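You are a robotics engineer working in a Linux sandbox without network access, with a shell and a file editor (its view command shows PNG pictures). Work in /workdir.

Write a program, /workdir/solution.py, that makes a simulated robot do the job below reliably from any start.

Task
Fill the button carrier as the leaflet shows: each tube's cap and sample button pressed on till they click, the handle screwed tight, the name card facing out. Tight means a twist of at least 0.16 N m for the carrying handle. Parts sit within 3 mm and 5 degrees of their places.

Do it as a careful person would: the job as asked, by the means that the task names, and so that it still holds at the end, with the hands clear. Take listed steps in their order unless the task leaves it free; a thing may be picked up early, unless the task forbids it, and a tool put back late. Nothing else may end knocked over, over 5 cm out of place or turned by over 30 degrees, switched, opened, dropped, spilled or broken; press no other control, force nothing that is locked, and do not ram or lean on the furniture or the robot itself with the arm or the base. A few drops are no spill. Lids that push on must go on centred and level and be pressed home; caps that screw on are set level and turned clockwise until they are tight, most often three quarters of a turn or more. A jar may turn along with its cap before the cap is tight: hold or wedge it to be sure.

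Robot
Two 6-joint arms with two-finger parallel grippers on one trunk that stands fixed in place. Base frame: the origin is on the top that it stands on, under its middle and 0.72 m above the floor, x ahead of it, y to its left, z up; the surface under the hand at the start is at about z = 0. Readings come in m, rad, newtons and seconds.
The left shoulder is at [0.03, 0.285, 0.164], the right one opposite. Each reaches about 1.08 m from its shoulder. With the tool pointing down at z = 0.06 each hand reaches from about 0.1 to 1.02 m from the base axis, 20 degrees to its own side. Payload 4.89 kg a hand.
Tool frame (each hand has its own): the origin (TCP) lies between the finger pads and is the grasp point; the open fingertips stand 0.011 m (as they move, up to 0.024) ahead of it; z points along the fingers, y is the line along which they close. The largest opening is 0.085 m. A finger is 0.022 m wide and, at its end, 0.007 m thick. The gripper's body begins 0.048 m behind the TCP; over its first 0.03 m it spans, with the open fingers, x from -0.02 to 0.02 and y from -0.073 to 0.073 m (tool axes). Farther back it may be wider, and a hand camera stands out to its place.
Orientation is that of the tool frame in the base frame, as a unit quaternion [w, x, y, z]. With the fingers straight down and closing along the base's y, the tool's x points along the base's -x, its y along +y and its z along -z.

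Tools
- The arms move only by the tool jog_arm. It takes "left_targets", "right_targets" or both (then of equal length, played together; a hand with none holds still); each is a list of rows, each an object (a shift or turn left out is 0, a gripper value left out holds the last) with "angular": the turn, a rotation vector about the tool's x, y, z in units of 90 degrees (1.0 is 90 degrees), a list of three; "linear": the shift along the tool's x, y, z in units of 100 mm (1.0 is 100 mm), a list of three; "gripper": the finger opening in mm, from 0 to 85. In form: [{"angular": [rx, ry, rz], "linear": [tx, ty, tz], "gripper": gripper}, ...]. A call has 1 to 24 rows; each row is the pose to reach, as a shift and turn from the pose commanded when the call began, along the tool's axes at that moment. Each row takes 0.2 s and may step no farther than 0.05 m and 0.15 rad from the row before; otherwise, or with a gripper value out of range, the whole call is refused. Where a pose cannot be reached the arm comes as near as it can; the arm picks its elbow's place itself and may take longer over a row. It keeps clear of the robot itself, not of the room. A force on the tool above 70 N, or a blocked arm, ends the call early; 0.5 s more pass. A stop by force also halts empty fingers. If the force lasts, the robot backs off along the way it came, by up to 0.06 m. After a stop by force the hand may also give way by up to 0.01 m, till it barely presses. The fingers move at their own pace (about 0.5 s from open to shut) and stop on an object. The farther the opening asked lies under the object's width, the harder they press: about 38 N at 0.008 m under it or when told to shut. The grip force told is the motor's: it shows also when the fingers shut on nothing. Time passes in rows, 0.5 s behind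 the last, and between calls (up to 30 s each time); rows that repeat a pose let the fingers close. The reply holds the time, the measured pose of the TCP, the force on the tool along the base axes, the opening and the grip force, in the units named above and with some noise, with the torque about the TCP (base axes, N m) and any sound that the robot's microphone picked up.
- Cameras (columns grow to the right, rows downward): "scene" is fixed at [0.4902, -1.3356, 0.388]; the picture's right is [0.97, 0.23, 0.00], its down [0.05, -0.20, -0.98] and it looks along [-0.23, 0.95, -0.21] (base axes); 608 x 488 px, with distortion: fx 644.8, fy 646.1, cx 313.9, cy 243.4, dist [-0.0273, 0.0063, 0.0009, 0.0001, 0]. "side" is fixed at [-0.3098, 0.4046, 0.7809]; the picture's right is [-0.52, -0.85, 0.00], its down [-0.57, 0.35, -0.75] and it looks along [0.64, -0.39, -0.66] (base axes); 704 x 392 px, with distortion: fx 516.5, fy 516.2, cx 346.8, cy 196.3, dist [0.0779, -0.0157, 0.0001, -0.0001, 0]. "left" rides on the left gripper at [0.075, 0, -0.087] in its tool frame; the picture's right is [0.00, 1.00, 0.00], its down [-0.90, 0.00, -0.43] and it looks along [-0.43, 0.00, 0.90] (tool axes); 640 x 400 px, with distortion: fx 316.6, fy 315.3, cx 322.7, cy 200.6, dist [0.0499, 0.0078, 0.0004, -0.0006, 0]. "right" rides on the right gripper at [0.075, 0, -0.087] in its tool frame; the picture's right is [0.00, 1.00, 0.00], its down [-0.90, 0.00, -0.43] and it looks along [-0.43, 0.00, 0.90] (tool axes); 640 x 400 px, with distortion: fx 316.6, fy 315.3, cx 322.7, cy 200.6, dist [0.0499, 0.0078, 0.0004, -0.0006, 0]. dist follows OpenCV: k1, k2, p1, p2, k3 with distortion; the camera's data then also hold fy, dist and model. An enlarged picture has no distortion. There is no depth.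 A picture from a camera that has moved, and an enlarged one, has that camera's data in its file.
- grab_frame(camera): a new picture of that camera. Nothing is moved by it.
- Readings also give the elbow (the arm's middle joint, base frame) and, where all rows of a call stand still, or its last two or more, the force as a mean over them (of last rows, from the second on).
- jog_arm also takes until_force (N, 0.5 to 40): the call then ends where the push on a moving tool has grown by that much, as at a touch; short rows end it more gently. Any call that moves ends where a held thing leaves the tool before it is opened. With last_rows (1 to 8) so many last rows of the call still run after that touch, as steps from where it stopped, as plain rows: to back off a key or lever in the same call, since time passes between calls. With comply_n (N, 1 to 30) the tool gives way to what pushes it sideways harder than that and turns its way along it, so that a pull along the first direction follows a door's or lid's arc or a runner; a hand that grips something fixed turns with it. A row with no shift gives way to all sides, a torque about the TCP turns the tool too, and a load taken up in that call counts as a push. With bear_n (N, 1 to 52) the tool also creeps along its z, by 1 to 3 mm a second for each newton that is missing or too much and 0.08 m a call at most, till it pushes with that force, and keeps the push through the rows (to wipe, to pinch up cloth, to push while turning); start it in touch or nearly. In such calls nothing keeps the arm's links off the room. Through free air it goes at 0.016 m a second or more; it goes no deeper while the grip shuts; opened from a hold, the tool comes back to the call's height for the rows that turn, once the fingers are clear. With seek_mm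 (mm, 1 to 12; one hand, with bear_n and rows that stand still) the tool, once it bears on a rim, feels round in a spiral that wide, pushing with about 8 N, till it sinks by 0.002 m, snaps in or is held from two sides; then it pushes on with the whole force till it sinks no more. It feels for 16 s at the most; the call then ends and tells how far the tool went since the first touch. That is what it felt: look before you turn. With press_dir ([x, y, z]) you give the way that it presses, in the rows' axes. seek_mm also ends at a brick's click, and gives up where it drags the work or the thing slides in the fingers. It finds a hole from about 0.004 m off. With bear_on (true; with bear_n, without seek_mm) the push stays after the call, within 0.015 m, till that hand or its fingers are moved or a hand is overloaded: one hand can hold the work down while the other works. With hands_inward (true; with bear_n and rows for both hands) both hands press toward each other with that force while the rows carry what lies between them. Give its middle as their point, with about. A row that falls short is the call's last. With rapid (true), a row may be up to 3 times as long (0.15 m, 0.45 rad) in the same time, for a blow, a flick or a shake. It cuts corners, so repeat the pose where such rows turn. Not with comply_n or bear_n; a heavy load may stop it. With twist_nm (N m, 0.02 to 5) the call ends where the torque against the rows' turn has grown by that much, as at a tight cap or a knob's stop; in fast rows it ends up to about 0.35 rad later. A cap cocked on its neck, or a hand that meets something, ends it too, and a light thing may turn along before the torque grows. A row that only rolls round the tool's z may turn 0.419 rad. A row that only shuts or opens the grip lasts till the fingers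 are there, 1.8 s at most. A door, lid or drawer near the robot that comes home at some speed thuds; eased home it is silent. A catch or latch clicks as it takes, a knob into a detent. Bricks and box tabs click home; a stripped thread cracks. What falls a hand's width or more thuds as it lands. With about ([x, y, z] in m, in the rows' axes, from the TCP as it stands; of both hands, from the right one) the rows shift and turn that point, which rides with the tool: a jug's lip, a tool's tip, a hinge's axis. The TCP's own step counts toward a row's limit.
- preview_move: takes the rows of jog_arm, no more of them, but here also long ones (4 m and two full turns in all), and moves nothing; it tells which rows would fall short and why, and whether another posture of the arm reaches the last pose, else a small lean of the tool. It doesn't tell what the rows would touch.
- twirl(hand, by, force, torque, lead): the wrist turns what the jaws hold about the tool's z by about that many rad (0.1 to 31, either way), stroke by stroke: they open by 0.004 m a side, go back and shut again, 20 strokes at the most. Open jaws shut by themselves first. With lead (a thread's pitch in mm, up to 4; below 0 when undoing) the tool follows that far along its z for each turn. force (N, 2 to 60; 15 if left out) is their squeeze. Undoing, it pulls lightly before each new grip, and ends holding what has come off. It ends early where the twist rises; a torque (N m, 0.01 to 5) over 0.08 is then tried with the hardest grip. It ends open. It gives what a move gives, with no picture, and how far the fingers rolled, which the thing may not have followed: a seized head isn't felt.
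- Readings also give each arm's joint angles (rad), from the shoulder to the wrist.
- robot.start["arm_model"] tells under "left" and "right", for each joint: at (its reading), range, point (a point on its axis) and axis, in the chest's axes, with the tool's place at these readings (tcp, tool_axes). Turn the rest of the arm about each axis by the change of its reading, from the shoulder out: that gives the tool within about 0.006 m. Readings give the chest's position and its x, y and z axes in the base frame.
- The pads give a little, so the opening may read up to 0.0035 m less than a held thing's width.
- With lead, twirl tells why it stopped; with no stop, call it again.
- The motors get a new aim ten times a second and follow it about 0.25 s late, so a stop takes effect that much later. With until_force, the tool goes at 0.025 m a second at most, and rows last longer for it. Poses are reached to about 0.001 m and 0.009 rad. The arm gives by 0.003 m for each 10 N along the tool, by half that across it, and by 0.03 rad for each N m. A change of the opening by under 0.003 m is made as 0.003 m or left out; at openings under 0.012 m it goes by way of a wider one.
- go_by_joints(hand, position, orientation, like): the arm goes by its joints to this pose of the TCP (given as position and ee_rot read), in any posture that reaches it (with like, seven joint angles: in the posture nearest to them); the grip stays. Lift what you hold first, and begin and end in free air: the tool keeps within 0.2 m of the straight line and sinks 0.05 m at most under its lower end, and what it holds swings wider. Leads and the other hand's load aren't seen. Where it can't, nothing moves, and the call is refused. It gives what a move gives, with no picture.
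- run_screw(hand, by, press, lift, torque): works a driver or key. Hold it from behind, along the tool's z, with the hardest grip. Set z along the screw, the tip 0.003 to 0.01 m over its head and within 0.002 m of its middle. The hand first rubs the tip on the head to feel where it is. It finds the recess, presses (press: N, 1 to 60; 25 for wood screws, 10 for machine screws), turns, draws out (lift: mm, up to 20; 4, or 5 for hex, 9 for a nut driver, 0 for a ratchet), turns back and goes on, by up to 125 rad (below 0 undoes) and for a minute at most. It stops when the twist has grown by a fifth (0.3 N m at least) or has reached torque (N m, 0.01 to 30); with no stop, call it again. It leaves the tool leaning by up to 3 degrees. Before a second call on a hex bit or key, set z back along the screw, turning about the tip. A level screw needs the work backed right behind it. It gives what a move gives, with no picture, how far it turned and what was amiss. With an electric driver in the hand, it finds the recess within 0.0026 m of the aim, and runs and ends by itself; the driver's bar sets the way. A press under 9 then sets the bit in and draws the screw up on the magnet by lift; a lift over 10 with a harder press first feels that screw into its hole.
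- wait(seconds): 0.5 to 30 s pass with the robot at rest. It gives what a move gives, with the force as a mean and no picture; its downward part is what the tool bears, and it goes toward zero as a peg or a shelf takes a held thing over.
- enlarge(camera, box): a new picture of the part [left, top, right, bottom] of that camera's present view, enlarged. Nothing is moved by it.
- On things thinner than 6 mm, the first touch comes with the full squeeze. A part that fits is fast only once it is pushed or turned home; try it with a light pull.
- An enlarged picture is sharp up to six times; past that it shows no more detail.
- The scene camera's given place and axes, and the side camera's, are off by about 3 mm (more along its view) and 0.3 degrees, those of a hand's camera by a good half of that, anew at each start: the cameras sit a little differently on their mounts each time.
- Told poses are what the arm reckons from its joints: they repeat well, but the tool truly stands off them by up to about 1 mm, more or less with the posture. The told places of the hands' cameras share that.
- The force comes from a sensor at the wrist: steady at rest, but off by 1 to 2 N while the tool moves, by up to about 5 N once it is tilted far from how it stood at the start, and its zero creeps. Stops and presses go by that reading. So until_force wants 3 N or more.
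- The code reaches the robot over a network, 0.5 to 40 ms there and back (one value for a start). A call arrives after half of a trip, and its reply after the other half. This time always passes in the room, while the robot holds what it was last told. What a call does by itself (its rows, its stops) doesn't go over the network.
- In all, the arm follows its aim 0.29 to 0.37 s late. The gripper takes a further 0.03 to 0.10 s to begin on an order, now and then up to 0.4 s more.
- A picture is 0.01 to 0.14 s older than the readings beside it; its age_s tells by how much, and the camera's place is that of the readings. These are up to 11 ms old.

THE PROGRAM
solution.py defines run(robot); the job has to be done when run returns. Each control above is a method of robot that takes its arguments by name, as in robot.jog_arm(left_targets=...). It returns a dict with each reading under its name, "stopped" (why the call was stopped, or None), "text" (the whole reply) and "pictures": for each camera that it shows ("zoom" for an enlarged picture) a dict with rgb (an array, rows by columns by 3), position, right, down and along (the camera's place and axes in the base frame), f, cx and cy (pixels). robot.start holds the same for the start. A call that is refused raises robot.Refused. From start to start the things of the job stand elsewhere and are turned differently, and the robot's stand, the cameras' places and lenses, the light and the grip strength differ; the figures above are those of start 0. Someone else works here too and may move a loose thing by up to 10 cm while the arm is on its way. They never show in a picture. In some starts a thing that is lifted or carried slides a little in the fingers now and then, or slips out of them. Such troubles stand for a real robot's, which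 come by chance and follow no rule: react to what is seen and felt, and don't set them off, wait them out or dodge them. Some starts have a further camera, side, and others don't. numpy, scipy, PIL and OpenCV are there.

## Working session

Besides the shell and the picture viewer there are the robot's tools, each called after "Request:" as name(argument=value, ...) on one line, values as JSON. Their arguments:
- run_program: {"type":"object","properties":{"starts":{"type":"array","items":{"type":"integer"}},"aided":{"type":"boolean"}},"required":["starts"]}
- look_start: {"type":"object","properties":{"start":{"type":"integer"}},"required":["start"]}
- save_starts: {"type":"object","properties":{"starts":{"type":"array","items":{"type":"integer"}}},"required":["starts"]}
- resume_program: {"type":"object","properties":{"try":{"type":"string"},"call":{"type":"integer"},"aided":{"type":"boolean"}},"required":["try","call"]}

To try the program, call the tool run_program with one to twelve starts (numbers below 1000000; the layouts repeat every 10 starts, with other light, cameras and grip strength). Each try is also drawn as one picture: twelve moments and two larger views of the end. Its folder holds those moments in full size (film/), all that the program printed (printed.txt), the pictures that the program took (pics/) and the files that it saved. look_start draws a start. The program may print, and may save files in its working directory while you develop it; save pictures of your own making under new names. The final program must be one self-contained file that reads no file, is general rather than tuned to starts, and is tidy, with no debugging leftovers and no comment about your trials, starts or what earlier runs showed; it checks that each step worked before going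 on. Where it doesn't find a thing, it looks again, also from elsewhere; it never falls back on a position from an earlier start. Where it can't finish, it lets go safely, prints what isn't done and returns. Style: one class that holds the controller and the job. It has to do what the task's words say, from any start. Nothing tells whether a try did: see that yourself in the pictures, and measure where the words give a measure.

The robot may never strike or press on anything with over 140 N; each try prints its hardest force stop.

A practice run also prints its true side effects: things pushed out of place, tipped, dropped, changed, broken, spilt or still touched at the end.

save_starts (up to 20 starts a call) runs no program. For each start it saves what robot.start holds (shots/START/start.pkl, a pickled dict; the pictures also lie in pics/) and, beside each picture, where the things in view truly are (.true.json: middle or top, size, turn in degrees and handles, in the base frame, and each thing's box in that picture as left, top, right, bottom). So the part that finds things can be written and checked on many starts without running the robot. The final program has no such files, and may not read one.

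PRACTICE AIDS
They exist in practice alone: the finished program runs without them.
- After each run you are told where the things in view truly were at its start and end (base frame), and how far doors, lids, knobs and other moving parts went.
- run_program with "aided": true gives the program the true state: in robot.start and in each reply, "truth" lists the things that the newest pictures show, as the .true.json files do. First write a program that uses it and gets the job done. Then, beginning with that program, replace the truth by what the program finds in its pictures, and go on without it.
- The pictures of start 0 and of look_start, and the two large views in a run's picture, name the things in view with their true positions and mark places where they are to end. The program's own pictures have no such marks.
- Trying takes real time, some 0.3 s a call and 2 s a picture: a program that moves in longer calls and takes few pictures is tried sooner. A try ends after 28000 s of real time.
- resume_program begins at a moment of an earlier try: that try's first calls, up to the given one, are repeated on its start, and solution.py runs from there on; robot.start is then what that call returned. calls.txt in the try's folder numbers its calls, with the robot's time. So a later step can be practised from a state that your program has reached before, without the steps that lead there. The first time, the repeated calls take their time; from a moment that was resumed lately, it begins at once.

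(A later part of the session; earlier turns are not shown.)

```bash
cd /workdir; cat src/20_view.py src/30_find.py
```

```text
# ---------------------------------------------------------------- pictures

TABLE_TINT = np.array([0.79, 1.0, 1.14])
# For each colour: its hue, how far the hue may be off, and its least saturation.
COLOURS = {"pink": (322, 30, 0.25), "purple": (264, 22, 0.25), "blue": (228, 12, 0.4),
           "teal": (174, 19, 0.38), "yellow": (54, 13, 0.47), "orange": (21, 12, 0.48)}


def white_balance(rgb):
    """Gains that give the table, which fills most of the picture, its usual tint."""
    pixels = np.asarray(rgb, float)[::4, ::4].reshape(-1, 3) + 1
    bluish = pixels[(pixels[:, 1] > 50) & (pixels[:, 2] > 1.08 * pixels[:, 0])]
    return TABLE_TINT / np.median(bluish / bluish[:, 1:2], axis=0)


def make_view(picture, gains=np.ones(3)):
    """A picture with its camera as told."""
    rgb = cv2.GaussianBlur(np.float32(np.asarray(picture["rgb"]) * gains / 255), (0, 0), 0.7)
    lens = np.array([[picture["f"], 0, picture["cx"]], [0, picture.get("fy", picture["f"]), picture["cy"]], [0, 0, 1]])
    return SimpleNamespace(rgb=rgb, lens=lens, dist=np.array(picture.get("dist", np.zeros(5)), float),
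                           eye=np.array(picture["position"], float),
                           axes=np.array([picture["right"], picture["down"], picture["along"]], float).T)


def corrected(view, correction):
    """The view with its camera shifted and turned in its own axes."""
    return SimpleNamespace(**dict(vars(view), eye=view.eye + view.axes @ correction[:3], axes=view.axes @ turn(correction[3:], 1)))


def project(view, points):
    c = (np.asarray(points, float) - view.eye) @ view.axes
    x, y = np.moveaxis(c[..., :2] / np.maximum(c[..., 2:], 1e-3), -1, 0)
    k1, k2, p1, p2, k3 = view.dist
    r2 = np.minimum(x * x + y * y, 3)
    radial = 1 + r2 * (k1 + r2 * (k2 + r2 * k3))
    u = x * radial + 2 * p1 * x * y + p2 * (r2 + 2 * x * x)
    v = y * radial + 2 * p2 * x * y + p1 * (r2 + 2 * y * y)
    return np.stack([u, v], -1) * np.diag(view.lens)[:2] + view.lens[:2, 2]


def in_picture(view, points, border=2):
    pixels, size = project(view, points), np.array(view.rgb.shape[1::-1])
    return np.all((pixels >= border) & (pixels <= size - 1 - border), axis=-1)


def sample(view, points):
    """The colours that the view shows at these points; black outside the picture."""
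    pixels = np.float32(np.clip(project(view, points), -9, 9999))
    grid = pixels.reshape(-1, pixels.shape[-2], 2)
    return cv2.remap(view.rgb, grid[..., 0], grid[..., 1], cv2.INTER_LINEAR).reshape(pixels.shape[:-1] + (3,))


def grid_on(centre, half, step, axes=np.eye(3)):
    """Points of a plane, rows along its first axis and columns along its second."""
    a, b = (np.arange(-h, h + step / 2, step) for h in np.broadcast_to(half, 2))
    return centre + a[:, None, None] * axes[:, 0] + b[:, None] * axes[:, 1]


def hsv(rgb):
    return np.moveaxis(cv2.cvtColor(rgb.reshape(-1, 1, 3), cv2.COLOR_RGB2HSV).reshape(rgb.shape), -1, 0)


def hue_near(hue, middle, spread):
    return np.abs((hue - middle + 180) % 360 - 180) < spread


def is_coloured(rgb, colour):
    hue, saturation, value = hsv(rgb)
    middle, spread, least = COLOURS[colour]
    return hue_near(hue, middle, spread) & (saturation > least) & (value > 0.1)


def is_table(rgb):
    hue, saturation, value = hsv(rgb)
    return hue_near(hue, 204, 14) & (saturation > 0.18) & (saturation < 0.46) & (value > 0.2)


def is_light_wood(rgb):
    hue, saturation, value = hsv(rgb)
    return hue_near(hue, 42, 8) & (saturation > 0.2) & (saturation < 0.5) & (value > 0.15)


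def is_dark_wood(rgb):
    hue, saturation, value = hsv(rgb)
    return hue_near(hue, 12, 22) & (saturation > 0.08) & (saturation < 0.56) & (value > 0.08) & (value < 0.7)


def is_white(rgb):
    hue, saturation, value = hsv(rgb)
    return (saturation < 0.17) & (value > 0.42)


def warmth(rgb):
    return (rgb[..., 0] - rgb[..., 2]) / (rgb[..., 0] + rgb[..., 2] + 0.05)


# ---------------------------------------------------------------- fitting outlines

# Each of these rates, for lines of colours that run from inside a thing to outside, where its edge is.

def black_edge(lines):
    return np.gradient(np.sqrt(lines.max(-1)), axis=1)


def colour_edge(lines):
    root = np.sqrt(lines + 0.01)
    bright = root.mean(-1, keepdims=True)
    return norm(np.gradient(np.concatenate([root / bright, 0.5 * np.log(bright)], -1), axis=1), axis=-1)


def scan_across(view, outline, edge, reach, count=33):
    """Lines across an outline: their directions, the steps along them, and the edge's strength (about 1 at best) there."""
    points, outward, tangent = outline
    across = unit(np.cross(points - view.eye, tangent))
    across *= np.sign((across * outward).sum(1))[:, None]
    steps = np.linspace(-reach, reach, count)
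    lines = points[:, None] + across[:, None] * steps[:, None]
    strength = edge(np.mean([sample(view, lines + s * tangent[:, None]) for s in np.linspace(-0.0006, 0.0006, 5)], 0))
    strength = np.maximum(strength, 0) * in_picture(view, lines).all(1)[:, None]
    return across, steps, strength / max(np.percentile(strength.max(1), 70), 1e-6)


def best_shift(view, outline, edge, reach, axes):
    """The shift along the first two axes that lays the outline on the most edges, and how much it stands out."""
    across, steps, strength = scan_across(view, outline, edge, 1.5 * reach, 61)
    shifts = grid_on(np.zeros(3), reach, reach / 20, axes).reshape(-1, 3)
    cells = np.rint((shifts @ across.T - steps[0]) / (steps[1] - steps[0])).astype(int)
    score = np.minimum(strength, 0.6)[np.arange(len(across)), cells].mean(1)
    return shifts[score.argmax()], score.max() / max(np.median(score), 1e-6)


def find_edges(view, outline, edge, reach):
    """For each point of an outline: the plane through the camera in which its edge lies, and a weight."""
    across, steps, strength = scan_across(view, outline, edge, reach)
    peak, top = strength.argmax(1), strength.max(1)
    share = np.maximum(strength - 0.6 * top[:, None], 0) * (np.abs(np.arange(len(steps)) - peak[:, None]) < 9) + 1e-12
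    found = outline[0] + across * (share @ steps / share.sum(1))[:, None]
    weight = (peak > 0) * (peak < len(steps) - 1) * np.minimum(top / 0.5, 1) ** 2
    return unit(np.cross(found - view.eye, outline[2])) @ view.axes, weight


def fit_outlines(scene, guess, edge, reaches, pull=0.0):
    """Fits scene(values) -> [(view, outline), ...] to the pictures; gives the values and the share of edges that agree."""
    values = guess = np.asarray(guess, float)
    for reach in reaches:
        edges = [find_edges(view, outline, edge, reach) for view, outline in scene(values)]
        weights = np.concatenate([weight for _, weight in edges])

        def misses(v):
            return np.concatenate([((outline[0] - view.eye) @ view.axes * planes).sum(1)
                                   for (view, outline), (planes, _) in zip(scene(v), edges)])

        values = least_squares(lambda v: np.r_[misses(v) * weights, (v - guess) * pull], values,
                               loss="cauchy", f_scale=max(reach / 8, 0.0002), x_scale=0.001, gtol=None, max_nfev=15).x
    return values, np.mean((np.abs(misses(values)) < 0.0006) & (weights > 0.2))


def round_outline(view, centre, radius, wall=0.0, axes=np.eye(3), count=60):
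    """Points, outward directions and tangents of a cylinder: its rim, or its foot where the wall faces the camera."""
    angles = np.linspace(0, 2 * np.pi, count, endpoint=False)
    outward = np.c_[np.cos(angles), np.sin(angles)] @ axes[:, :2].T
    facing = outward @ (view.eye - centre) > radius
    return centre + radius * outward - wall * facing[:, None] * axes[:, 2], outward, np.cross(axes[:, 2], outward)


def box_outline(centre, axes, half, runs):
    """The same for a rectangle; runs gives for its +x, +y, -x and -y side where along it the points lie."""
    sides = zip((X, Y, -X, -Y), (Y, X, Y, X), runs)
    rows = [(out * np.r_[half, 0] + s * along, out, along) for out, along, run in sides for s in run]
    points, outward, tangent = np.array(rows).transpose(1, 0, 2) @ axes.T
    return centre + points, outward, tangent


def joined(outlines):
    return [np.concatenate(each) for each in zip(*outlines)]


# ---------------------------------------------------------------- finding the things

CARRIER_HALF, CARRIER_TOP = np.array([0.072, 0.1]), 0.03
HOLES = np.array([(0.042 * row, 0.068 * column, 0) for row in (1, -1) for column in (1, 0, -1)])
CARD_HALF = np.array([0.001, 0.042, 0.025])
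ROUND = {
    "tube": SimpleNamespace(radius=0.0145, height=0.095, top=0.1, seen=0.0132, drop=0.0021, wall=0.0036),
    "cap": SimpleNamespace(radius=0.0185, height=0.019, top=0.019, seen=0.018, drop=0.001, wall=0.017),
    "button": SimpleNamespace(radius=0.0115, height=0.013, top=0.024, seen=0.0115, drop=0.001, wall=0.003),
    "handle": SimpleNamespace(radius=0.016, height=0.141, top=0.148, seen=0.016, drop=0.004, wall=0.006)}


def finger_outline(tcp, axes, width):
    half, tip = width / 2, tip_of(width)
    rows = []
    for s in (-1, 1):
        rows += [((x, s * half, tip), Z, X) for x in np.linspace(-0.005, 0.005, 8)]
        rows += [((-0.011, s * half, tip - z), -X, Z) for z in np.linspace(0.006, 0.022, 8)]
        rows += [((0.0095, s * (half + y), tip - 0.0015), Z, Y) for y in np.linspace(0.0015, 0.0055, 8)]
    points, outward, tangent = np.array(rows).transpose(1, 0, 2) @ axes.T
    return tcp + points, outward, tangent


def ring_share(mask, inner, outer):
    """For each cell: the share of the ring around it, given in cells, that lies in the mask."""
    n = int(outer)
    r = np.hypot(*np.mgrid[-n:n + 1, -n:n + 1])
    ring = np.float32((r >= inner) & (r <= outer))
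    return cv2.filter2D(np.float32(mask), -1, ring / ring.sum(), borderType=cv2.BORDER_CONSTANT)


def is_part(rgb, kind, colour):
    return is_white(rgb) if kind == "tube" else is_dark_wood(rgb) if kind == "handle" else is_coloured(rgb, colour)


def find_round(view, kind, colour, top, half):
    """Places near top (the middle of its top face) where such a round part shows, the likeliest first."""
    shape = ROUND[kind]
    step, below = shape.radius / 9, (shape.drop + shape.wall / 2) * Z
    points = grid_on(top - below, np.add(half, 2 * shape.radius), step)
    rgb = sample(view, points)
    mask = is_part(rgb, kind, colour)
    score = ring_share(mask, 5 if kind == "cap" else 0, 7.5) - 2 * ring_share(mask | ~in_picture(view, points), 13, 16)
    if kind in ("cap", "button") and top[2] < 0.03:
        score *= np.minimum(ring_share(is_table(rgb) | is_light_wood(rgb), 13, 16) / 0.45, 1)
    score[:17], score[-17:], score[:, :17], score[:, -17:] = 0, 0, 0, 0
    found = []
    while score.max() > 0.55 and len(found) < 12:
        around = norm(points - points.reshape(-1, 3)[score.argmax()], axis=-1) < 2 * shape.radius
        found.append(points[around & (score > 0.85 * score.max())].mean(0) + below)
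        score[around] = 0
    return found


def fit_round(view, kind, top, axes=np.eye(3), reach=0.005):
    """The middle of a round part's top face, from its outline; None if the outline isn't there."""
    shape = ROUND[kind]

    def scene(v):
        centre = top + axes @ [v[0], v[1], -shape.drop]
        walls = (0, shape.wall) if kind == "tube" else (shape.wall,)
        return [(view, joined([round_outline(view, centre, shape.seen + v[2], wall, axes) for wall in walls]))]

    shift, clarity = best_shift(*scene(np.zeros(3))[0], colour_edge, reach, axes)
    narrow = max(0.0012, 2.5 * norm(top - view.eye) / view.lens[0, 0])
    v, share = fit_outlines(scene, shift @ axes, colour_edge, (narrow, narrow), pull=[0, 0, 2])
    fit_round.last = v, share, clarity
    return top + axes @ [v[0], v[1], 0] if clarity > 2 and share > 0.5 else None


def label_votes(view, top):
    """How much of each colour the side of a tube shows."""
    toward = unit((view.eye - top) * [1, 1, 0])
    side = np.array([turn(Z, a) @ toward for a in np.linspace(-0.7, 0.7, 7)])
    points = top + 0.0145 * side - np.linspace(0.02, 0.042, 12)[:, None, None] * Z
    slant = norm((view.eye - top)[:2]) / (view.eye - top)[2]
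    return np.array([is_coloured(sample(view, points), colour).mean() for colour in COLOURS]) * (0.12 < slant < 0.9)


def carrier_outline(view, place):
    axes = turn(Z, place[2])
    long, short = np.linspace(-0.085, 0.085, 60), np.linspace(-0.058, 0.058, 40)
    rim = box_outline(at(place, CARRIER_TOP - 0.0006), axes, CARRIER_HALF, (long, short, long[np.abs(long) > 0.055], short))
    return joined([rim] + [round_outline(view, at(place, CARRIER_TOP) + axes @ hole, 0.0163, count=30) for hole in HOLES])


def fit_carrier(view, place, reach=0.006):
    """The carrier's x, y and yaw, with its card holder on its -x side; None if it isn't near place."""
    place = place + best_shift(view, carrier_outline(view, place), colour_edge, reach, np.eye(3))[0]
    narrow = max(0.0012, 2 * norm(at(place, CARRIER_TOP) - view.eye) / view.lens[0, 0])
    place, share = fit_outlines(lambda v: [(view, carrier_outline(view, v))], place, colour_edge, (2 * narrow, narrow, narrow))
    clarity = best_shift(view, carrier_outline(view, place), colour_edge, 0.006, np.eye(3))[1]
    fit_carrier.last = share, clarity
    return place if clarity > 1.45 else None


def find_carrier(view, near, half):
    step = 0.003
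    points = grid_on(at(near, CARRIER_TOP), half + 0.14, step)
    rgb = sample(view, points)
    wood = np.float32(is_dark_wood(rgb)) - is_table(rgb) + 0.3 * (warmth(rgb) > 0)
    cells = grid_on(np.zeros(3), 0.135, step)
    best = []
    for yaw in np.radians(np.arange(-90, 90, 3)):
        beyond = (np.abs(cells @ turn(Z, yaw))[..., :2] - CARRIER_HALF).max(-1)
        score = cv2.matchTemplate(np.float32(wood), np.float32((beyond < 0) - 1.5 * ((beyond >= 0) & (beyond < 0.012))), cv2.TM_CCORR)
        row, column = np.unravel_index(score.argmax(), score.shape)
        best.append((score.max(), *points[row + len(cells) // 2, column + len(cells) // 2, :2], yaw))
    place = fit_carrier(view, np.array(max(best)[1:]))
    if place is None:
        return None
    axes = turn(Z, place[2])
    brass = [1 - is_table(sample(view, grid_on(at(place, 0.02) + s * 0.083 * axes[:, 0], (0.003, 0.04), 0.002, axes))).mean() for s in (-1, 1)]
    return place + [0, 0, np.pi * (brass[1] > brass[0] + 0.4)]
```

```bash
cd /workdir; cat src/50_motion.py
```

```text
# ---------------------------------------------------------------- the controller and the job

class CarrierJob:
    def __init__(self, robot):
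        self.robot = robot
        self.state = robot.start
        self.random = np.random.default_rng(0)
        self.things = {}
        self.parts = {}
        self.carrier = None
        self.wall = 0.58
        self.held = {hand: None for hand in HANDS}
        self.gains = {hand: np.ones(3) for hand in HANDS}
        self.correction = {hand: np.zeros(6) for hand in HANDS}
        self.cameras = {}
        for hand in HANDS:
            view, (tcp, axes) = make_view(robot.start["pictures"][hand]), self.pose(hand)
            view.eye, view.axes = (view.eye - tcp) @ axes, axes.T @ view.axes
            self.cameras[hand] = view

    # -- readings

    def call(self, control, **arguments):
        reply = getattr(self.robot, control)(**arguments)
        if "left_position" in reply:
            self.state = reply
        return reply

    def pose(self, hand):
        w, x, y, z = self.state[hand + "_ee_rot"]
        return np.array(self.state[hand + "_position"]), Rotation.from_quat([x, y, z, w]).as_matrix()

    def joints(self, hand):
        return np.delete(self.state[hand + "_joint angles"], 2)

    def width(self, hand):
        return self.state[hand + "_grip_width"]

    def force(self, hand):
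        return np.array(self.state[hand + "_ft_force"])

    # -- keeping clear

    def obstacles(self, ignore=()):
        return [s for name, solids in self.things.items() if name not in ignore for s in solids]

    def shoulder_room(self, hand, swings):
        """The least room that the shoulder has on its way from here to each of these angles."""
        now = self.joints(hand)[0]
        steps = now + np.arange(-120, 121) * 0.04
        centres, radii = link_balls(forward(hand, np.c_[steps, np.zeros((len(steps), 5))])[2][1:2], 0.02)
        room = (distance_to(centres, self.obstacles()) - radii).min(1) - 0.002
        room = np.where(room >= room[120] - 0.001, np.maximum(room, 0.001), room)
        return np.interp(swings, steps, np.r_[np.minimum.accumulate(room[120::-1])[:0:-1], np.minimum.accumulate(room[120:])])

    def spare(self, hand, q, width=None, load=None, ignore=(), others=None):
        """For rows of joint angles: the room left beyond the least that has to be kept.

        There is a row of results for each posture of the other arm in others, if that is given.
        """
        q = np.atleast_2d(q)
        postures = [self.joints(OTHER[hand])] if others is None else others
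        result = np.full((len(postures), len(q)), -1.0)
        good = joints_allowed(np.nan_to_num(q, nan=9))
        if good.any():
            tcp, axes, links = forward(hand, q[good])
            balls = gripper_balls(self.width(hand) if width is None else width)
            load = self.held[hand].balls if load is None and self.held[hand] else load
            balls = balls if load is None else np.vstack([balls, load])
            tool = tcp[:, None] + balls[:, :3] @ axes.transpose(0, 2, 1)
            arm, arm_radii = link_balls(links[2:])
            wrist, wrist_radii = link_balls(links[5:])
            body, radii = np.concatenate([tool, arm], 1), np.r_[balls[:, 3], arm_radii + 0.002]
            front, front_radii = np.concatenate([tool, wrist], 1), np.r_[balls[:, 3], wrist_radii]
            feet = [upright(FOOT * m, 0.077, 0.1) for m in MIRROR.values()]
            gaps = [distance_to(body, self.obstacles(ignore)) - radii - 0.002,
                    distance_to(body, POST) - radii - 0.006,
                    distance_to(front, feet) - front_radii - 0.004,
                    self.wall - body[..., 1] - radii - 0.012,
                    body[..., 2] - radii + 0.012,
                    link_distance(tool, links[4]) - balls[:, 3] - 0.03]
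            gaps += [link_distance(front, link) - front_radii - keep for link, keep in zip(links, (0.03, 0.038, 0.037))]
            own = np.min([g.min(1) for g in gaps], 0)
            for row, posture in zip(result, postures):
                row[good] = np.minimum(own, (distance_to(body, arm_solids(OTHER[hand], posture)) - radii).min(1) - 0.024)
            result[:, good] = np.where(self.shoulder_room(hand, q[good, 0]) > 0, result[:, good], -1)
        return result[0] if others is None else result

    def route(self, hand, goal, keep):
        """Joint angles from here to goal with clear straight stretches between them, or None."""
        ends = np.array([self.joints(hand), goal])
        at_ends = self.spare(hand, ends)
        if at_ends[1] < 0:
            return None

        def clear(a, b):
            q = np.linspace(a, b, int(np.abs(b - a) @ LEVER / 0.015) + 2)
            away = np.abs(q[:, None] - ends) @ LEVER
            return np.all(self.spare(hand, q) >= np.minimum(keep, (at_ends - 0.001 + 0.05 * away).min(1)))

        if clear(*ends):
            return ends
        tcp, axes, _ = forward(hand, ends)
        outward = unit((tcp - FOOT * MIRROR[hand]) * [1, 1, 0])
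        near = np.vstack([inverse(hand, tcp + up * Z + out * outward - back * axes[:, :, 2], axes)
                          for up in (0.0, 0.05, 0.1, 0.2) for out, back in ((0, 0), (0.05, 0), (0.12, 0), (0, 0.06))])
        loose = self.random.uniform([ends[:, 0].min() - 0.5, -0.8, 0.6, 0, 0, 0], [ends[:, 0].max() + 0.5, 0.6, 2.3, 0, 0, 0], (300, 6))
        mix = ends[0] + self.random.random((len(loose), 1)) * (ends[1] - ends[0])
        loose[:, 3] = loose[:, 1] + loose[:, 2] - (mix[:, 1] + mix[:, 2] - mix[:, 3])
        loose[:, 4:] = mix[:, 4:]
        near, loose = near[self.spare(hand, near) > keep / 2], loose[self.spare(hand, loose) > keep + 0.01]
        nodes = np.vstack([ends, near, loose[:40]])
        cost = norm((nodes[:, None] - nodes) * LEVER, axis=-1) + 0.05
        checked = set()
        for _ in range(200):
            length, before = dijkstra(cost, indices=0, return_predecessors=True)
            if not np.isfinite(length[1]):
                return None
            path = [1]
            while path[0] != 0:
                path.insert(0, before[path[0]])
            for a, b in zip(path, path[1:]):
                if (a, b) not in checked and not clear(nodes[a], nodes[b]):
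                    cost[a, b] = cost[b, a] = 0
                    break
                checked.add((a, b))
            else:
                return nodes[path]
        return None

    def parking(self, hand):
        """Where this arm is and where else it can wait."""
        return np.vstack([self.joints(hand), PARKED[self.spare(hand, PARKED, others=[PARKED[1]])[0] > 0.015]])

    # -- moving

    def jog(self, hand, poses, opening=None, **options):
        """One jog through poses given in the base frame."""
        tcp, axes = self.pose(hand)
        rows = [{"linear": (10 * (p - tcp) @ axes).tolist(),
                 "angular": (Rotation.from_matrix(axes.T @ r).as_rotvec() * 2 / np.pi).tolist()} for p, r in poses]
        if opening is not None:
            rows = [dict(row, gripper=1000 * opening) for row in rows]
        return self.call("jog_arm", **{hand + "_targets": rows}, **options)

    def follow(self, hand, poses, opening=None, **options):
        for first in range(0, len(poses), 22):
            if self.jog(hand, poses[first:first + 22], opening, **options)["stopped"]:
                return False
        return True

    def slide(self, hand, goal, goal_axes=None, step=0.025, **options):
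        """A straight move of the tool."""
        tcp, axes = self.pose(hand)
        spin = np.zeros(3) if goal_axes is None else Rotation.from_matrix(goal_axes @ axes.T).as_rotvec()
        count = int(1.5 * max(norm(goal - tcp) / step, norm(spin) / 0.12)) + 1
        poses = [(tcp + t * (goal - tcp), turn(spin, t) @ axes) for t in eased(count)]
        return self.follow(hand, poses + poses[-1:], **options)

    def settle(self, hand, goal, axes):
        """A short move that is repeated till the tool is just there."""
        for _ in range(3):
            if not self.slide(hand, goal, axes):
                return False
            if norm(self.pose(hand)[0] - goal) < 0.0003:
                break
        return norm(self.pose(hand)[0] - goal) < 0.002

    def set_fingers(self, hand, opening):
        self.call("jog_arm", **{hand + "_targets": [{"gripper": 1000 * opening}] * 2})
        return self.width(hand)

    def travel(self, hand, path, opening=None):
        """Moves along a route."""
        rows = []
        for a, b in zip(path, path[1:]):
            tcp, axes, _ = forward(hand, np.linspace(a, b, 21))
            spin = Rotation.from_matrix(axes[1:] @ axes[:-1].transpose(0, 2, 1)).magnitude()
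            count = int(30 * max(norm(np.diff(tcp, axis=0), axis=1).max() / 0.042, spin.max() / 0.125)) + 1
            rows += [a + t * (b - a) for t in eased(count)] + [b]
        tcp, axes, _ = forward(hand, np.array(rows))
        return self.follow(hand, list(zip(tcp, axes)), opening) and norm(self.pose(hand)[0] - tcp[-1]) < 0.01

    def go(self, hand, goal):
        for keep in (0.015, 0.004):
            path = self.route(hand, goal, keep)
            if path is not None:
                return self.travel(hand, path)
        return False

    def make_way(self, hand, q, **model):
        """Moves the other arm aside, if need be, so that this one has room in all these postures."""
        other = OTHER[hand]
        places = self.parking(other)
        room = np.minimum(self.spare(hand, q, others=places, **model).min(1), 0.05)
        gap = [(distance_to(link_balls(forward(hand, q)[2][4:])[0], arm_solids(other, place))).min() for place in places]
        merit = room + 0.1 * np.minimum(gap, 0.22) - 0.002 * np.abs(places - places[0]) @ LEVER
        for i in np.argsort(-merit):
            if room[i] < 0:
                break
            if i == 0 or self.go(other, places[i]):
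                return True
        return False

    # -- looking

    def snap(self, hand, box=None):
        if box is None:
            picture = self.call("grab_frame", camera=hand)["pictures"][hand]
        else:
            picture = self.call("enlarge", camera=hand, box=box)["pictures"]["zoom"]
        return corrected(make_view(picture, self.gains[hand]), self.correction[hand])

    def snap_at(self, hand, point, radius):
        """An enlarged picture of what lies within radius of the point."""
        tcp, axes = self.pose(hand)
        camera, point = self.cameras[hand], (point - tcp) @ axes
        size = np.array(camera.rgb.shape[1::-1])
        depth = (point - camera.eye) @ camera.axes[:, 2]
        half = size / size[1] * np.clip(camera.lens[0, 0] * radius / depth, size[1] / 10, size[1] / 2)
        middle = np.clip(project(camera, point), half, size - half)
        return self.snap(hand, [int(round(v)) for v in np.r_[middle - half, middle + half]])

    def look_at(self, hand, target, distance, facing=-Z, spread=0.03):
        """Brings the hand's camera to where nothing hides the target; False if there is no such place."""
        axes = np.array([pointing_down(yaw, tilt) for yaw in np.radians(np.arange(0, 360, 15))
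                         for tilt in np.radians(np.arange(-25, 60, 10))])
        sight = axes @ SIGHT
        eyes = target - distance * sight
        q = inverse(hand, eyes - axes @ CAMERA_AT, axes)
        spare = self.spare(hand, q)
        cost = 2 * norm(sight - facing, axis=1) + 0.5 * norm((q - self.joints(hand)) * LEVER, axis=1) + 10 * np.maximum(0.04 - spare, 0)
        corners = target + spread * np.array([X, -X, Y, -Y])
        tried = 0
        for i in sorted(np.flatnonzero(spare > 0.012), key=lambda i: cost[i]):
            lines = eyes[i] + np.linspace(0.05, 0.9, 20)[:, None, None] * (corners - eyes[i])
            blinds = arm_solids(hand, q[i])[:7] + arm_solids(OTHER[hand], self.joints(OTHER[hand])) + POST
            if distance_to(lines, blinds).min() > 0.001:
                if self.go(hand, q[i]):
                    return True
                tried += 1
                if tried == 3:
                    break
        return False

    def stand_at(self, hand, eye, yaw, tilt):
        """Brings the hand's camera to this place; the angles are the tool's, in degrees."""
        axes = pointing_down(*np.radians([yaw, tilt]))
        q = inverse(hand, eye - axes @ CAMERA_AT, axes)[0]
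        return self.spare(hand, q)[0] > 0.005 and self.go(hand, q)

    def calibrate(self, hand, shots):
        """Finds how the camera sits on its mount from pictures of the open fingers, given with the tool's poses."""
        def scene(shift):
            return [(corrected(view, np.r_[shift, 0, 0, 0]), finger_outline(*pose, 0.085)) for view, pose in shots]

        shift, share = fit_outlines(scene, np.zeros(3), black_edge, (0.005, 0.002, 0.0015))
        if share > 0.5:
            self.correction[hand][:3] += shift
        return share > 0.5
```

```bash
cd /workdir; cat exp1.py; cat lib.py d8.py t7.py mont.py
```

```text
GRIP={"tube":SimpleNamespace(depth=0.016,inset=0.016,lift=0.05,margin=0.016,squeeze=0.004),
      "cap":SimpleNamespace(depth=0.0085,inset=0.0075,lift=0.05,margin=0.016,squeeze=0.006),
      "button":SimpleNamespace(depth=0.002,inset=0.003,lift=0.05,margin=0.016,squeeze=0.004),
      "handle":SimpleNamespace(depth=0.011,inset=0.013,lift=0.05,margin=0.016,squeeze=0.008)}
def grip_point(kind,top,axes):
    g=GRIP[kind]; tilt=np.sqrt(np.maximum(1-axes[...,2,2:3]**2,0))
    return top-(g.depth-0.005*tilt*(kind in('cap','button')))*Z-axes[...,2]*(tip_of(2*ROUND[kind].radius)-g.inset)
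def part_balls(kind,top,tcp,axes):
    s=ROUND[kind]
    if kind=='tube': b=[(0,0,-d,s.radius) for d in np.linspace(0.012,0.083,7)]
    elif kind=='cap': b=[(0.0095*np.cos(a),0.0095*np.sin(a),-0.0095,0.0105) for a in np.arange(8)*np.pi/4]
    elif kind=='button': b=[(0,0,-0.003,0.0115)]
    else: b=[(0,0,-0.012,0.017)]+[(0,0,-d,0.007) for d in np.linspace(0.03,0.135,10)]
    b=np.array(b); return np.c_[(top+b[:,:3]-tcp)@axes,b[:,3]]
def fmt(x):
    if isinstance(x,np.ndarray): return '('+' '.join(f'{v:.4f}' if abs(v)<0.6 else f'{v:.1f}' for v in x.ravel())+')'
    if isinstance(x,(float,np.floating)): return f'{x:.4g}'
    if isinstance(x,(tuple,list)): return '['+' '.join(fmt(v) for v in x)+']'
    return str(x)
class J(CarrierJob):
    def settle(s,hand,goal,axes):
        E=[]
        for _ in range(3):
            if not s.slide(hand,goal,axes): return False
            E.append(np.r_[(s.pose(hand)[0]-goal)*1e3,np.degrees(Rotation.from_matrix(s.pose(hand)[1]@axes.T).magnitude())].round(2).tolist())
            if norm(s.pose(hand)[0]-goal)<0.0003: break
        s.log('   settle',str(E)); return True
    def log(s,*a):
        print(f"[{s.state['time']:.0f}]",*[fmt(x) for x in a])
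    def put(s,p,top):
        p.top=top; sh=ROUND[p.kind]; s.things[p.name]=[upright(top,sh.radius,top[2],top[2]-sh.height)]
    def plan(s,p,goal,ignore):
        g=GRIP[p.kind]; d=2*ROUND[p.kind].radius; best=None
        yaws=np.radians(np.arange(0,360,15))
        for tilt in (0,12,-12,24,-24,36,-36,45):
            for hand in HANDS:
                axes=np.array([pointing_down(y,np.radians(tilt)) for y in yaws]); places=s.parking(OTHER[hand]); res=[]
                for top,ig,ups in ((p.top,[p.name,'rack','strip','cup'],(0,0.025,g.lift)),(goal,[p.name]+ignore,(0,0.04,0.08))):
                    q=np.array([inverse(hand,grip_point(p.kind,top,axes)+u*Z,axes) for u in ups])
                    sp=s.spare(hand,q.reshape(-1,6),d+g.margin,ignore=ig,others=places).reshape(len(places),3,-1).min(1).max(0)
                    sp[~(np.abs(q[0]-q[-1]).max(1)<1.0)]=-1
                    res.append((q,sp))
                (qa,sa),(qb,sb)=res
                cost=abs(tilt)/30+(tilt<0)*0.3+60*np.maximum(0.012-sa,0)[:,None]+60*np.maximum(0.012-sb,0)+0.3*np.abs(qa[-1][:,None]-qb[-1])@LEVER+0.15*(np.abs(qa[-1]-s.joints(hand))@LEVER)[:,None]
                cost=np.where((sa[:,None]>0)&(sb>0),cost,np.inf); i,k=np.unravel_index(cost.argmin(),cost.shape)
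                if np.isfinite(cost[i,k]) and (best is None or cost[i,k]<best.cost):
                    best=SimpleNamespace(cost=cost[i,k],hand=hand,tilt=tilt,pick=qa[:,i],place=qb[:,k],a=axes[i],b=axes[k],sp=(sa[i],sb[k]),yaw=(15*i,15*k))
            if best and best.cost<(abs(tilt)+12)/30+0.4: break
        return best
    def truth(s,p):
        for t in s.state.get('truth',[]):
            if t['name']==p.tname: return t['centre'],t['tilt']
    def pick(s,p,pl):
        h=pl.hand; g=GRIP[p.kind]; d=2*ROUND[p.kind].radius
        s.log('PICK',p.name,h,'tilt',pl.tilt,'yaw',pl.yaw,np.array(pl.sp))
        if abs(s.width(h)-d-g.margin)>0.003: s.set_fingers(h,d+g.margin)
        ok=s.make_way(h,np.vstack([pl.pick,pl.place[-1:]]),ignore=[p.name,'rack','strip','cup']) and s.go(h,pl.pick[-1])
        if not ok: s.log('no way'); return False
        v=s.snap_at(h,p.top,0.05); F=find_round(v,p.kind,p.colour,p.top,0.03); top=fit_round(v,p.kind,F[0]) if F else None
        s.log(' seen',top,fit_round.last[1:],s.truth(p))
        if top is None: return False
        tcp=grip_point(p.kind,top,pl.a)
        s.settle(h,tcp+0.03*Z,pl.a); r=s.slide(h,tcp,pl.a,until_force=6); s.settle(h,tcp,pl.a)
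        v=s.snap_at(h,top,0.03); t2=fit_round(v,p.kind,top); s.log(' down',r,s.pose(h)[0]-tcp,None if t2 is None else t2-top,fit_round.last[1:])
        w=s.set_fingers(h,d-g.squeeze); s.log(' grip',w,s.state[h+'_finger_force'],s.force(h))
        tcp,axes=s.pose(h); s.held[h]=SimpleNamespace(part=p,top=(top-tcp)@axes,axes=axes.T,balls=part_balls(p.kind,top,tcp,axes)); del s.things[p.name]
        r=s.slide(h,tcp+g.lift*Z,step=0.012); s.log(' lift',r,s.state['stopped'],s.width(h),s.force(h))
        return r
    def inhand(s,h,v=None):
        H=s.held[h]; tcp,axes=s.pose(h); top=tcp+axes@H.top
        v=v or s.snap_at(h,top,0.03); t=fit_round(v,H.part.kind,top,axes@H.axes)
        s.log(' inhand',None if t is None else (t-top)@axes,fit_round.last[0][2],fit_round.last[1:],'exp',top,s.truth(H.part))
        if t is not None: H.top=(t-tcp)@axes
    def show(s,tag,h,r):
        s.log(' ',tag,s.pose(h)[0],s.force(h),s.width(h),(r['stopped'] or '')[:60],'|',[l[:150] for l in r['text'].split('\n') if not l.startswith(('left','right','chest','time','stopped'))])
    def over(s,h,goal,axes):
        return goal-axes@s.held[h].top
def setup(robot):
    j=J(robot); T={t['name']:t for t in robot.start['truth']}
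    c=T['name card']; a=np.radians(c['yaw']); d=np.array([np.cos(a),np.sin(a),0]); knob=at(c['centre']+0.115*d,0.148)
    j.things['leaflet']=[solid((T['blue sample button']['centre'][0]+0.14,-0.35,0.13),(0.002,0.3,0.155),axes=turn(Y,0.52))]
    j.things['card']=[solid(c['centre'],CARD_HALF,axes=turn(Z,a+np.pi/2))]
    j.things['cup']=[upright(knob,0.018,0.035)]
    def add(kind,col,top,tn):
        p=j.parts[kind,col]=SimpleNamespace(kind=kind,colour=col,name=f'{col} {kind}',tname=tn); j.put(p,top)
    add('handle',None,knob,'')
    for col in COLOURS: add('tube',col,at(T[col+' button tube']['centre'],0.1),col+' button tube')
    j.things['rack']=[upright(j.parts['tube',c].top,0.045,0.03) for c in COLOURS]
    j.wall=0.69 if T['pink sample button']['centre'][0]<0.27 else 0.595
    j.slide('right',at(j.pose('right')[0],0.36)); V={}
    for h,L in (('right',(('A',(0.30,-0.25,0.48),0,18),('C',(0.2,0.0,0.5),0,35),('E',(0.30,-0.35,0.48),0,25))),('left',(('D',(0.42,0.27,0.48),0,35),('F',(0.36,0.25,0.45),0,25)))):
        S=[]
        for tag,e,y,t in L:
            if j.stand_at(h,np.array(e),y,t):
                if not S: j.gains[h]=white_balance(j.snap(h).rgb*255)
                S.append((j.snap(h),j.pose(h))); V[tag]=S[-1][0]
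        j.log('cal',j.calibrate(h,S),j.correction[h][:3])
    j.carrier=find_carrier(V['C'],np.array([0.2,0,0]),0.15); j.things['carrier']=[solid(at(j.carrier,0.014),np.r_[CARRIER_HALF,0.014],axes=turn(Z,j.carrier[2]))]
    for kind,nm,k in (('cap','cap','C'),('button','sample button','A')):
        for col in COLOURS:
            t=T.get(f'{col} {nm}')
            add(kind,col,at(t['centre'],ROUND[kind].top) if t else find_round(V[k],kind,col,np.array([0.17,-0.28,ROUND[kind].top]),(0.19,0.25))[0],f'{col} {nm}')
    j.T=T
    return j
LAY=dict(pink=(1,1),yellow=(1,0),teal=(1,-1),blue=(-1,1),purple=(-1,0),orange=(-1,-1))
def hole(j,col,z): return at(j.carrier,z)+turn(Z,j.carrier[2])@[0.042*LAY[col][0],0.068*LAY[col][1],0]
def tube(j,col):
    p=j.parts['tube',col]; pl=j.plan(p,hole(j,col,0.1),['carrier']); h=pl.hand
    if not j.pick(p,pl): return
    j.inhand(h)
    if not j.go(h,inverse(h,j.over(h,hole(j,col,0.145),pl.b),pl.b)[0]): j.log('no go',j.state['stopped']); return
    c=fit_carrier(j.snap(h),j.carrier,0.005); j.log(' carrier',c,fit_carrier.last); j.inhand(h)
    if c is not None: j.carrier=c
    j.settle(h,j.over(h,hole(j,col,0.130),pl.b),pl.b)
    j.slide(h,j.over(h,hole(j,col,0.094),pl.b),pl.b,step=0.005,until_force=6); j.show('in',h,j.state); tcp,ax=j.pose(h); j.log(' top',tcp+ax@j.held[h].top)
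    assert (tcp+ax@j.held[h].top)[2]<0.105
    j.set_fingers(h,0.045); j.held[h]=None; j.slide(h,tcp+0.06*Z); j.put(p,hole(j,col,0.1))
    t=fit_round(j.snap_at(h,p.top,0.04),'tube',p.top); j.log(' after',t,p.top,j.truth(p))
def cap(j,col):
    p=j.parts['cap',col]; t=j.parts['tube',col]; pl=j.plan(p,at(t.top,0.105),[t.name])
    if pl is None: j.log('no plan',col); return
    h=pl.hand
    if not j.pick(p,pl): return
    if not j.go(h,inverse(h,j.over(h,at(t.top,0.19),pl.b),pl.b)[0]): j.log('no go',j.state['stopped']); return
    v=j.snap_at(h,t.top,0.04); g=fit_round(v,'tube',t.top); j.log(' tube',g,fit_round.last[1:],j.truth(t)); j.inhand(h)
    g=t.top if g is None else g
    j.settle(h,j.over(h,at(g,0.124),pl.b),pl.b)
    j.slide(h,j.over(h,at(g,0.1),pl.b),pl.b,step=0.003,until_force=5); j.show('touch',h,j.state); tcp,ax=j.pose(h); j.log(' top',tcp+ax@j.held[h].top)
    for F in (10,20,30,45):
        r=j.jog(h,[j.pose(h)]*4,bear_n=F,press_dir=(-Z@ax).tolist()); j.show(f'bear{F}',h,r); tcp,ax=j.pose(h); j.log(' top',tcp+ax@j.held[h].top)
        if 'click' in r['text'] or tcp[2]<0.09: break
    j.inhand(h)
    j.set_fingers(h,0.053); j.held[h]=None; j.slide(h,tcp+0.06*Z); j.put(p,at(g,0.106))
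    t=fit_round(j.snap_at(h,p.top,0.04),'cap',p.top); j.log(' after',t,p.top,j.truth(p))
def button(j,col):
    p=j.parts['button',col]; t=j.parts['cap',col]; pl=j.plan(p,at(t.top,0.112),[t.name,col+' tube']); h=pl.hand
    if not j.pick(p,pl): return
    if not j.go(h,inverse(h,j.over(h,at(t.top,0.185),pl.b),pl.b)[0]): j.log('no go',j.state['stopped']); return
    v=j.snap_at(h,t.top,0.04); g=fit_round(v,'cap',t.top); j.log(' cap',g,fit_round.last[1:],j.truth(t)); j.inhand(h)
    g=t.top if g is None else g
    j.settle(h,j.over(h,at(g,0.126),pl.b),pl.b)
    j.slide(h,j.over(h,at(g,0.104),pl.b),pl.b,step=0.003,until_force=5); j.show('touch',h,j.state); tcp,ax=j.pose(h); j.log(' top',tcp+ax@j.held[h].top)
    for F in (10,20,30):
        r=j.jog(h,[j.pose(h)]*4,bear_n=F,press_dir=(-Z@ax).tolist()); j.show(f'bear{F}',h,r); tcp,ax=j.pose(h); j.log(' top',tcp+ax@j.held[h].top)
        if 'click' in r['text'] or tcp[2]<0.09: break
    j.inhand(h)
    j.set_fingers(h,0.04); j.held[h]=None; j.slide(h,tcp+0.06*Z); j.put(p,at(g,0.112))
    t=fit_round(j.snap_at(h,p.top,0.04),'button',p.top); j.log(' after',t,p.top,j.truth(p))
def run(robot):
    j=setup(robot)
    for col in ('pink','teal'): tube(j,col)
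    for col in ('pink','teal'): cap(j,col)
    for col in ('pink','teal'): button(j,col)
import glob
_src=''.join(open(f).read() for f in sorted(glob.glob('/workdir/src/*.py')))
exec(compile(_src,'all','exec'))
import pickle,glob,numpy as np
from PIL import Image, ImageDraw
def L(s,run='008'):
    return pickle.load(open(glob.glob(f'/workdir/runs/{run}_start{s}/**/data.pkl',recursive=True)[0],'rb'))
def sheet(items,out,cols=3,scale=1):
    ims=[]
    for t,a in items:
        im=Image.fromarray(np.asarray(a)).convert('RGB')
        if scale!=1: im=im.resize((int(im.width*scale),int(im.height*scale)),Image.LANCZOS)
        d=ImageDraw.Draw(im); d.rectangle([0,0,6*len(t)+4,11],fill=(0,0,0)); d.text((2,0),t,fill=(255,255,0)); ims.append(im)
    w=max(i.width for i in ims); h=max(i.height for i in ims); rows=(len(ims)+cols-1)//cols
    W=Image.new('RGB',(w*min(cols,len(ims)),h*rows))
    for k,im in enumerate(ims): W.paste(im,((k%cols)*w,(k//cols)*h))
    W.save(out)
import json,cv2
def pic(path):
    d=json.load(open(path.replace('.png','.json'))); d['rgb']=np.array(Image.open(path).convert('RGB')); return d
def dots(im,uv,k=1,col=(255,0,0),r=1):
    for u in np.reshape(uv,(-1,2)):
        if np.all(np.abs(u)<5000): cv2.circle(im,tuple(int(round(x)) for x in (u+.5)*k-.5),r,col,-1)
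    return im
def big(rgb,k): return cv2.resize(np.ascontiguousarray(rgb),None,fx=k,fy=k,interpolation=cv2.INTER_CUBIC)
from lib import *; from d8 import *
import time
np.set_printoptions(precision=1,suppress=True,linewidth=190)
def views(s):
    d=L(s); D=d['D']; g={h:white_balance(D[k]['pic']['rgb']) for h,k in (('right','C'),('left','D' if 'D' in D else 'calleft3'))}
    V={k:make_view(e['pic'],g[e['hand']]) for k,e in D.items()}
    for h in ('left','right'):
        K=[k for k,e in D.items() if e['hand']==h and (k in 'ABCD' or k in [f'cal{h}{i}' for i in range(3)])]
        y,q=fit_outlines(lambda y:[(corrected(V[k],np.r_[y,0,0,0]),finger_outline(*D[k]['pose'],0.085)) for k in K],np.zeros(3),black_edge,(0.005,0.002,0.0015))
        for k,e in D.items():
            if e['hand']==h: V[k]=corrected(V[k],np.r_[y,0,0,0])
    return V,d['T'],D
if __name__=='__main__':
  for s in range(20,30):
    V,T,D=views(s); t=time.time()
    p=find_carrier(V['C'],np.array([0.2,0,0]),0.15); print(s,'carrier',None if p is None else p*[1e3,1e3,57.3],round(fit_carrier.last,2),round(time.time()-t,1))
    for kind,nm in (('cap','cap'),('button','sample button')):
        line=kind
        for c in COLOURS:
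            line+=f' | {c[:2]}'
            for k in 'AC':
                F=find_round(V[k],kind,c,np.array([0.17,-0.28,ROUND[kind].top]),(0.19,0.25)); tr=T.get(f'{c} {nm}')
                line+=' '+k+':'
                for f in F:
                    f2=fit_round(V[k],kind,f)
                    line+=(f'{norm((f-tr["centre"])[:2])*1e3:.0f}' if tr else f'({f[0]*1e3:.0f},{f[1]*1e3:.0f})')+('' if f2 is not None else 'x')
                    line+=','
        print('  ',line)
    F=find_round(V['C'],'handle',None,np.array([0.1,0.2,0.148]),0.3); c=T['name card']; a=np.radians(c['yaw']); kn=c['centre']+0.115*np.array([np.cos(a),np.sin(a),0])
    print('   knob',[((f-kn)[:2]*1e3,fit_round(V['C'],'handle',f) is not None) for f in F])
    if 'D' in V:
        F=[fit_round(V['D'],'tube',f) for f in find_round(V['D'],'tube',None,np.array([0.3,0.25,0.1]),0.3)]
        print('   tubes',[None if f is None else (list(COLOURS)[label_votes(V['D'],f).argmax()][:2],round(label_votes(V['D'],f).max(),1),round(norm((f-T[list(COLOURS)[label_votes(V['D'],f).argmax()]+' button tube']['centre'])[:2])*1e3)) for f in F])
    line='   close'
    for k in V:
        if k in T:
            kind=k.split()[-1]; F=find_round(V[k],kind,k.split()[0],at(T[k]['centre'],ROUND[kind].top),0.02); f=fit_round(V[k],kind,F[0]) if F else None
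            line+=f' {kind}'+(' none' if f is None else f'{(f-T[k]["centre"])[:2]*1e3} r{fit_round.last[0][2]*1e3:.1f} q{fit_round.last[1]:.1f} c{fit_round.last[2]:.1f}')
        if k=='knob':
            F=find_round(V[k],'handle',None,at(kn,0.148),0.02); f=fit_round(V[k],'handle',F[0]) if F else None
            line+=f' knob'+(' none' if f is None else f'{(f-kn)[:2]*1e3} r{fit_round.last[0][2]*1e3:.1f} q{fit_round.last[1]:.1f} c{fit_round.last[2]:.1f}')
    print(line)
import sys
from PIL import Image, ImageDraw
def mont(files,out,cols=3,scale=1.0):
    ims=[Image.open(f).convert('RGB') for f in files]
    ims=[im.resize((int(im.width*scale),int(im.height*scale)),Image.LANCZOS) if scale!=1 else im for im in ims]
    w=max(i.width for i in ims); h=max(i.height for i in ims)
    rows=(len(ims)+cols-1)//cols
    W=Image.new('RGB',(w*min(cols,len(ims)),h*rows))
    for k,(im,f) in enumerate(zip(ims,files)):
        d=ImageDraw.Draw(im); t=f.split('/')[-1]; d.rectangle([0,0,6*len(t)+4,11],fill=(0,0,0)); d.text((2,0),t,fill=(255,255,0))
        W.paste(im,((k%cols)*w,(k//cols)*h))
    W.save(out)
if __name__=='__main__':
    mont(sys.argv[4:],sys.argv[1],int(sys.argv[2]),float(sys.argv[3]))
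```

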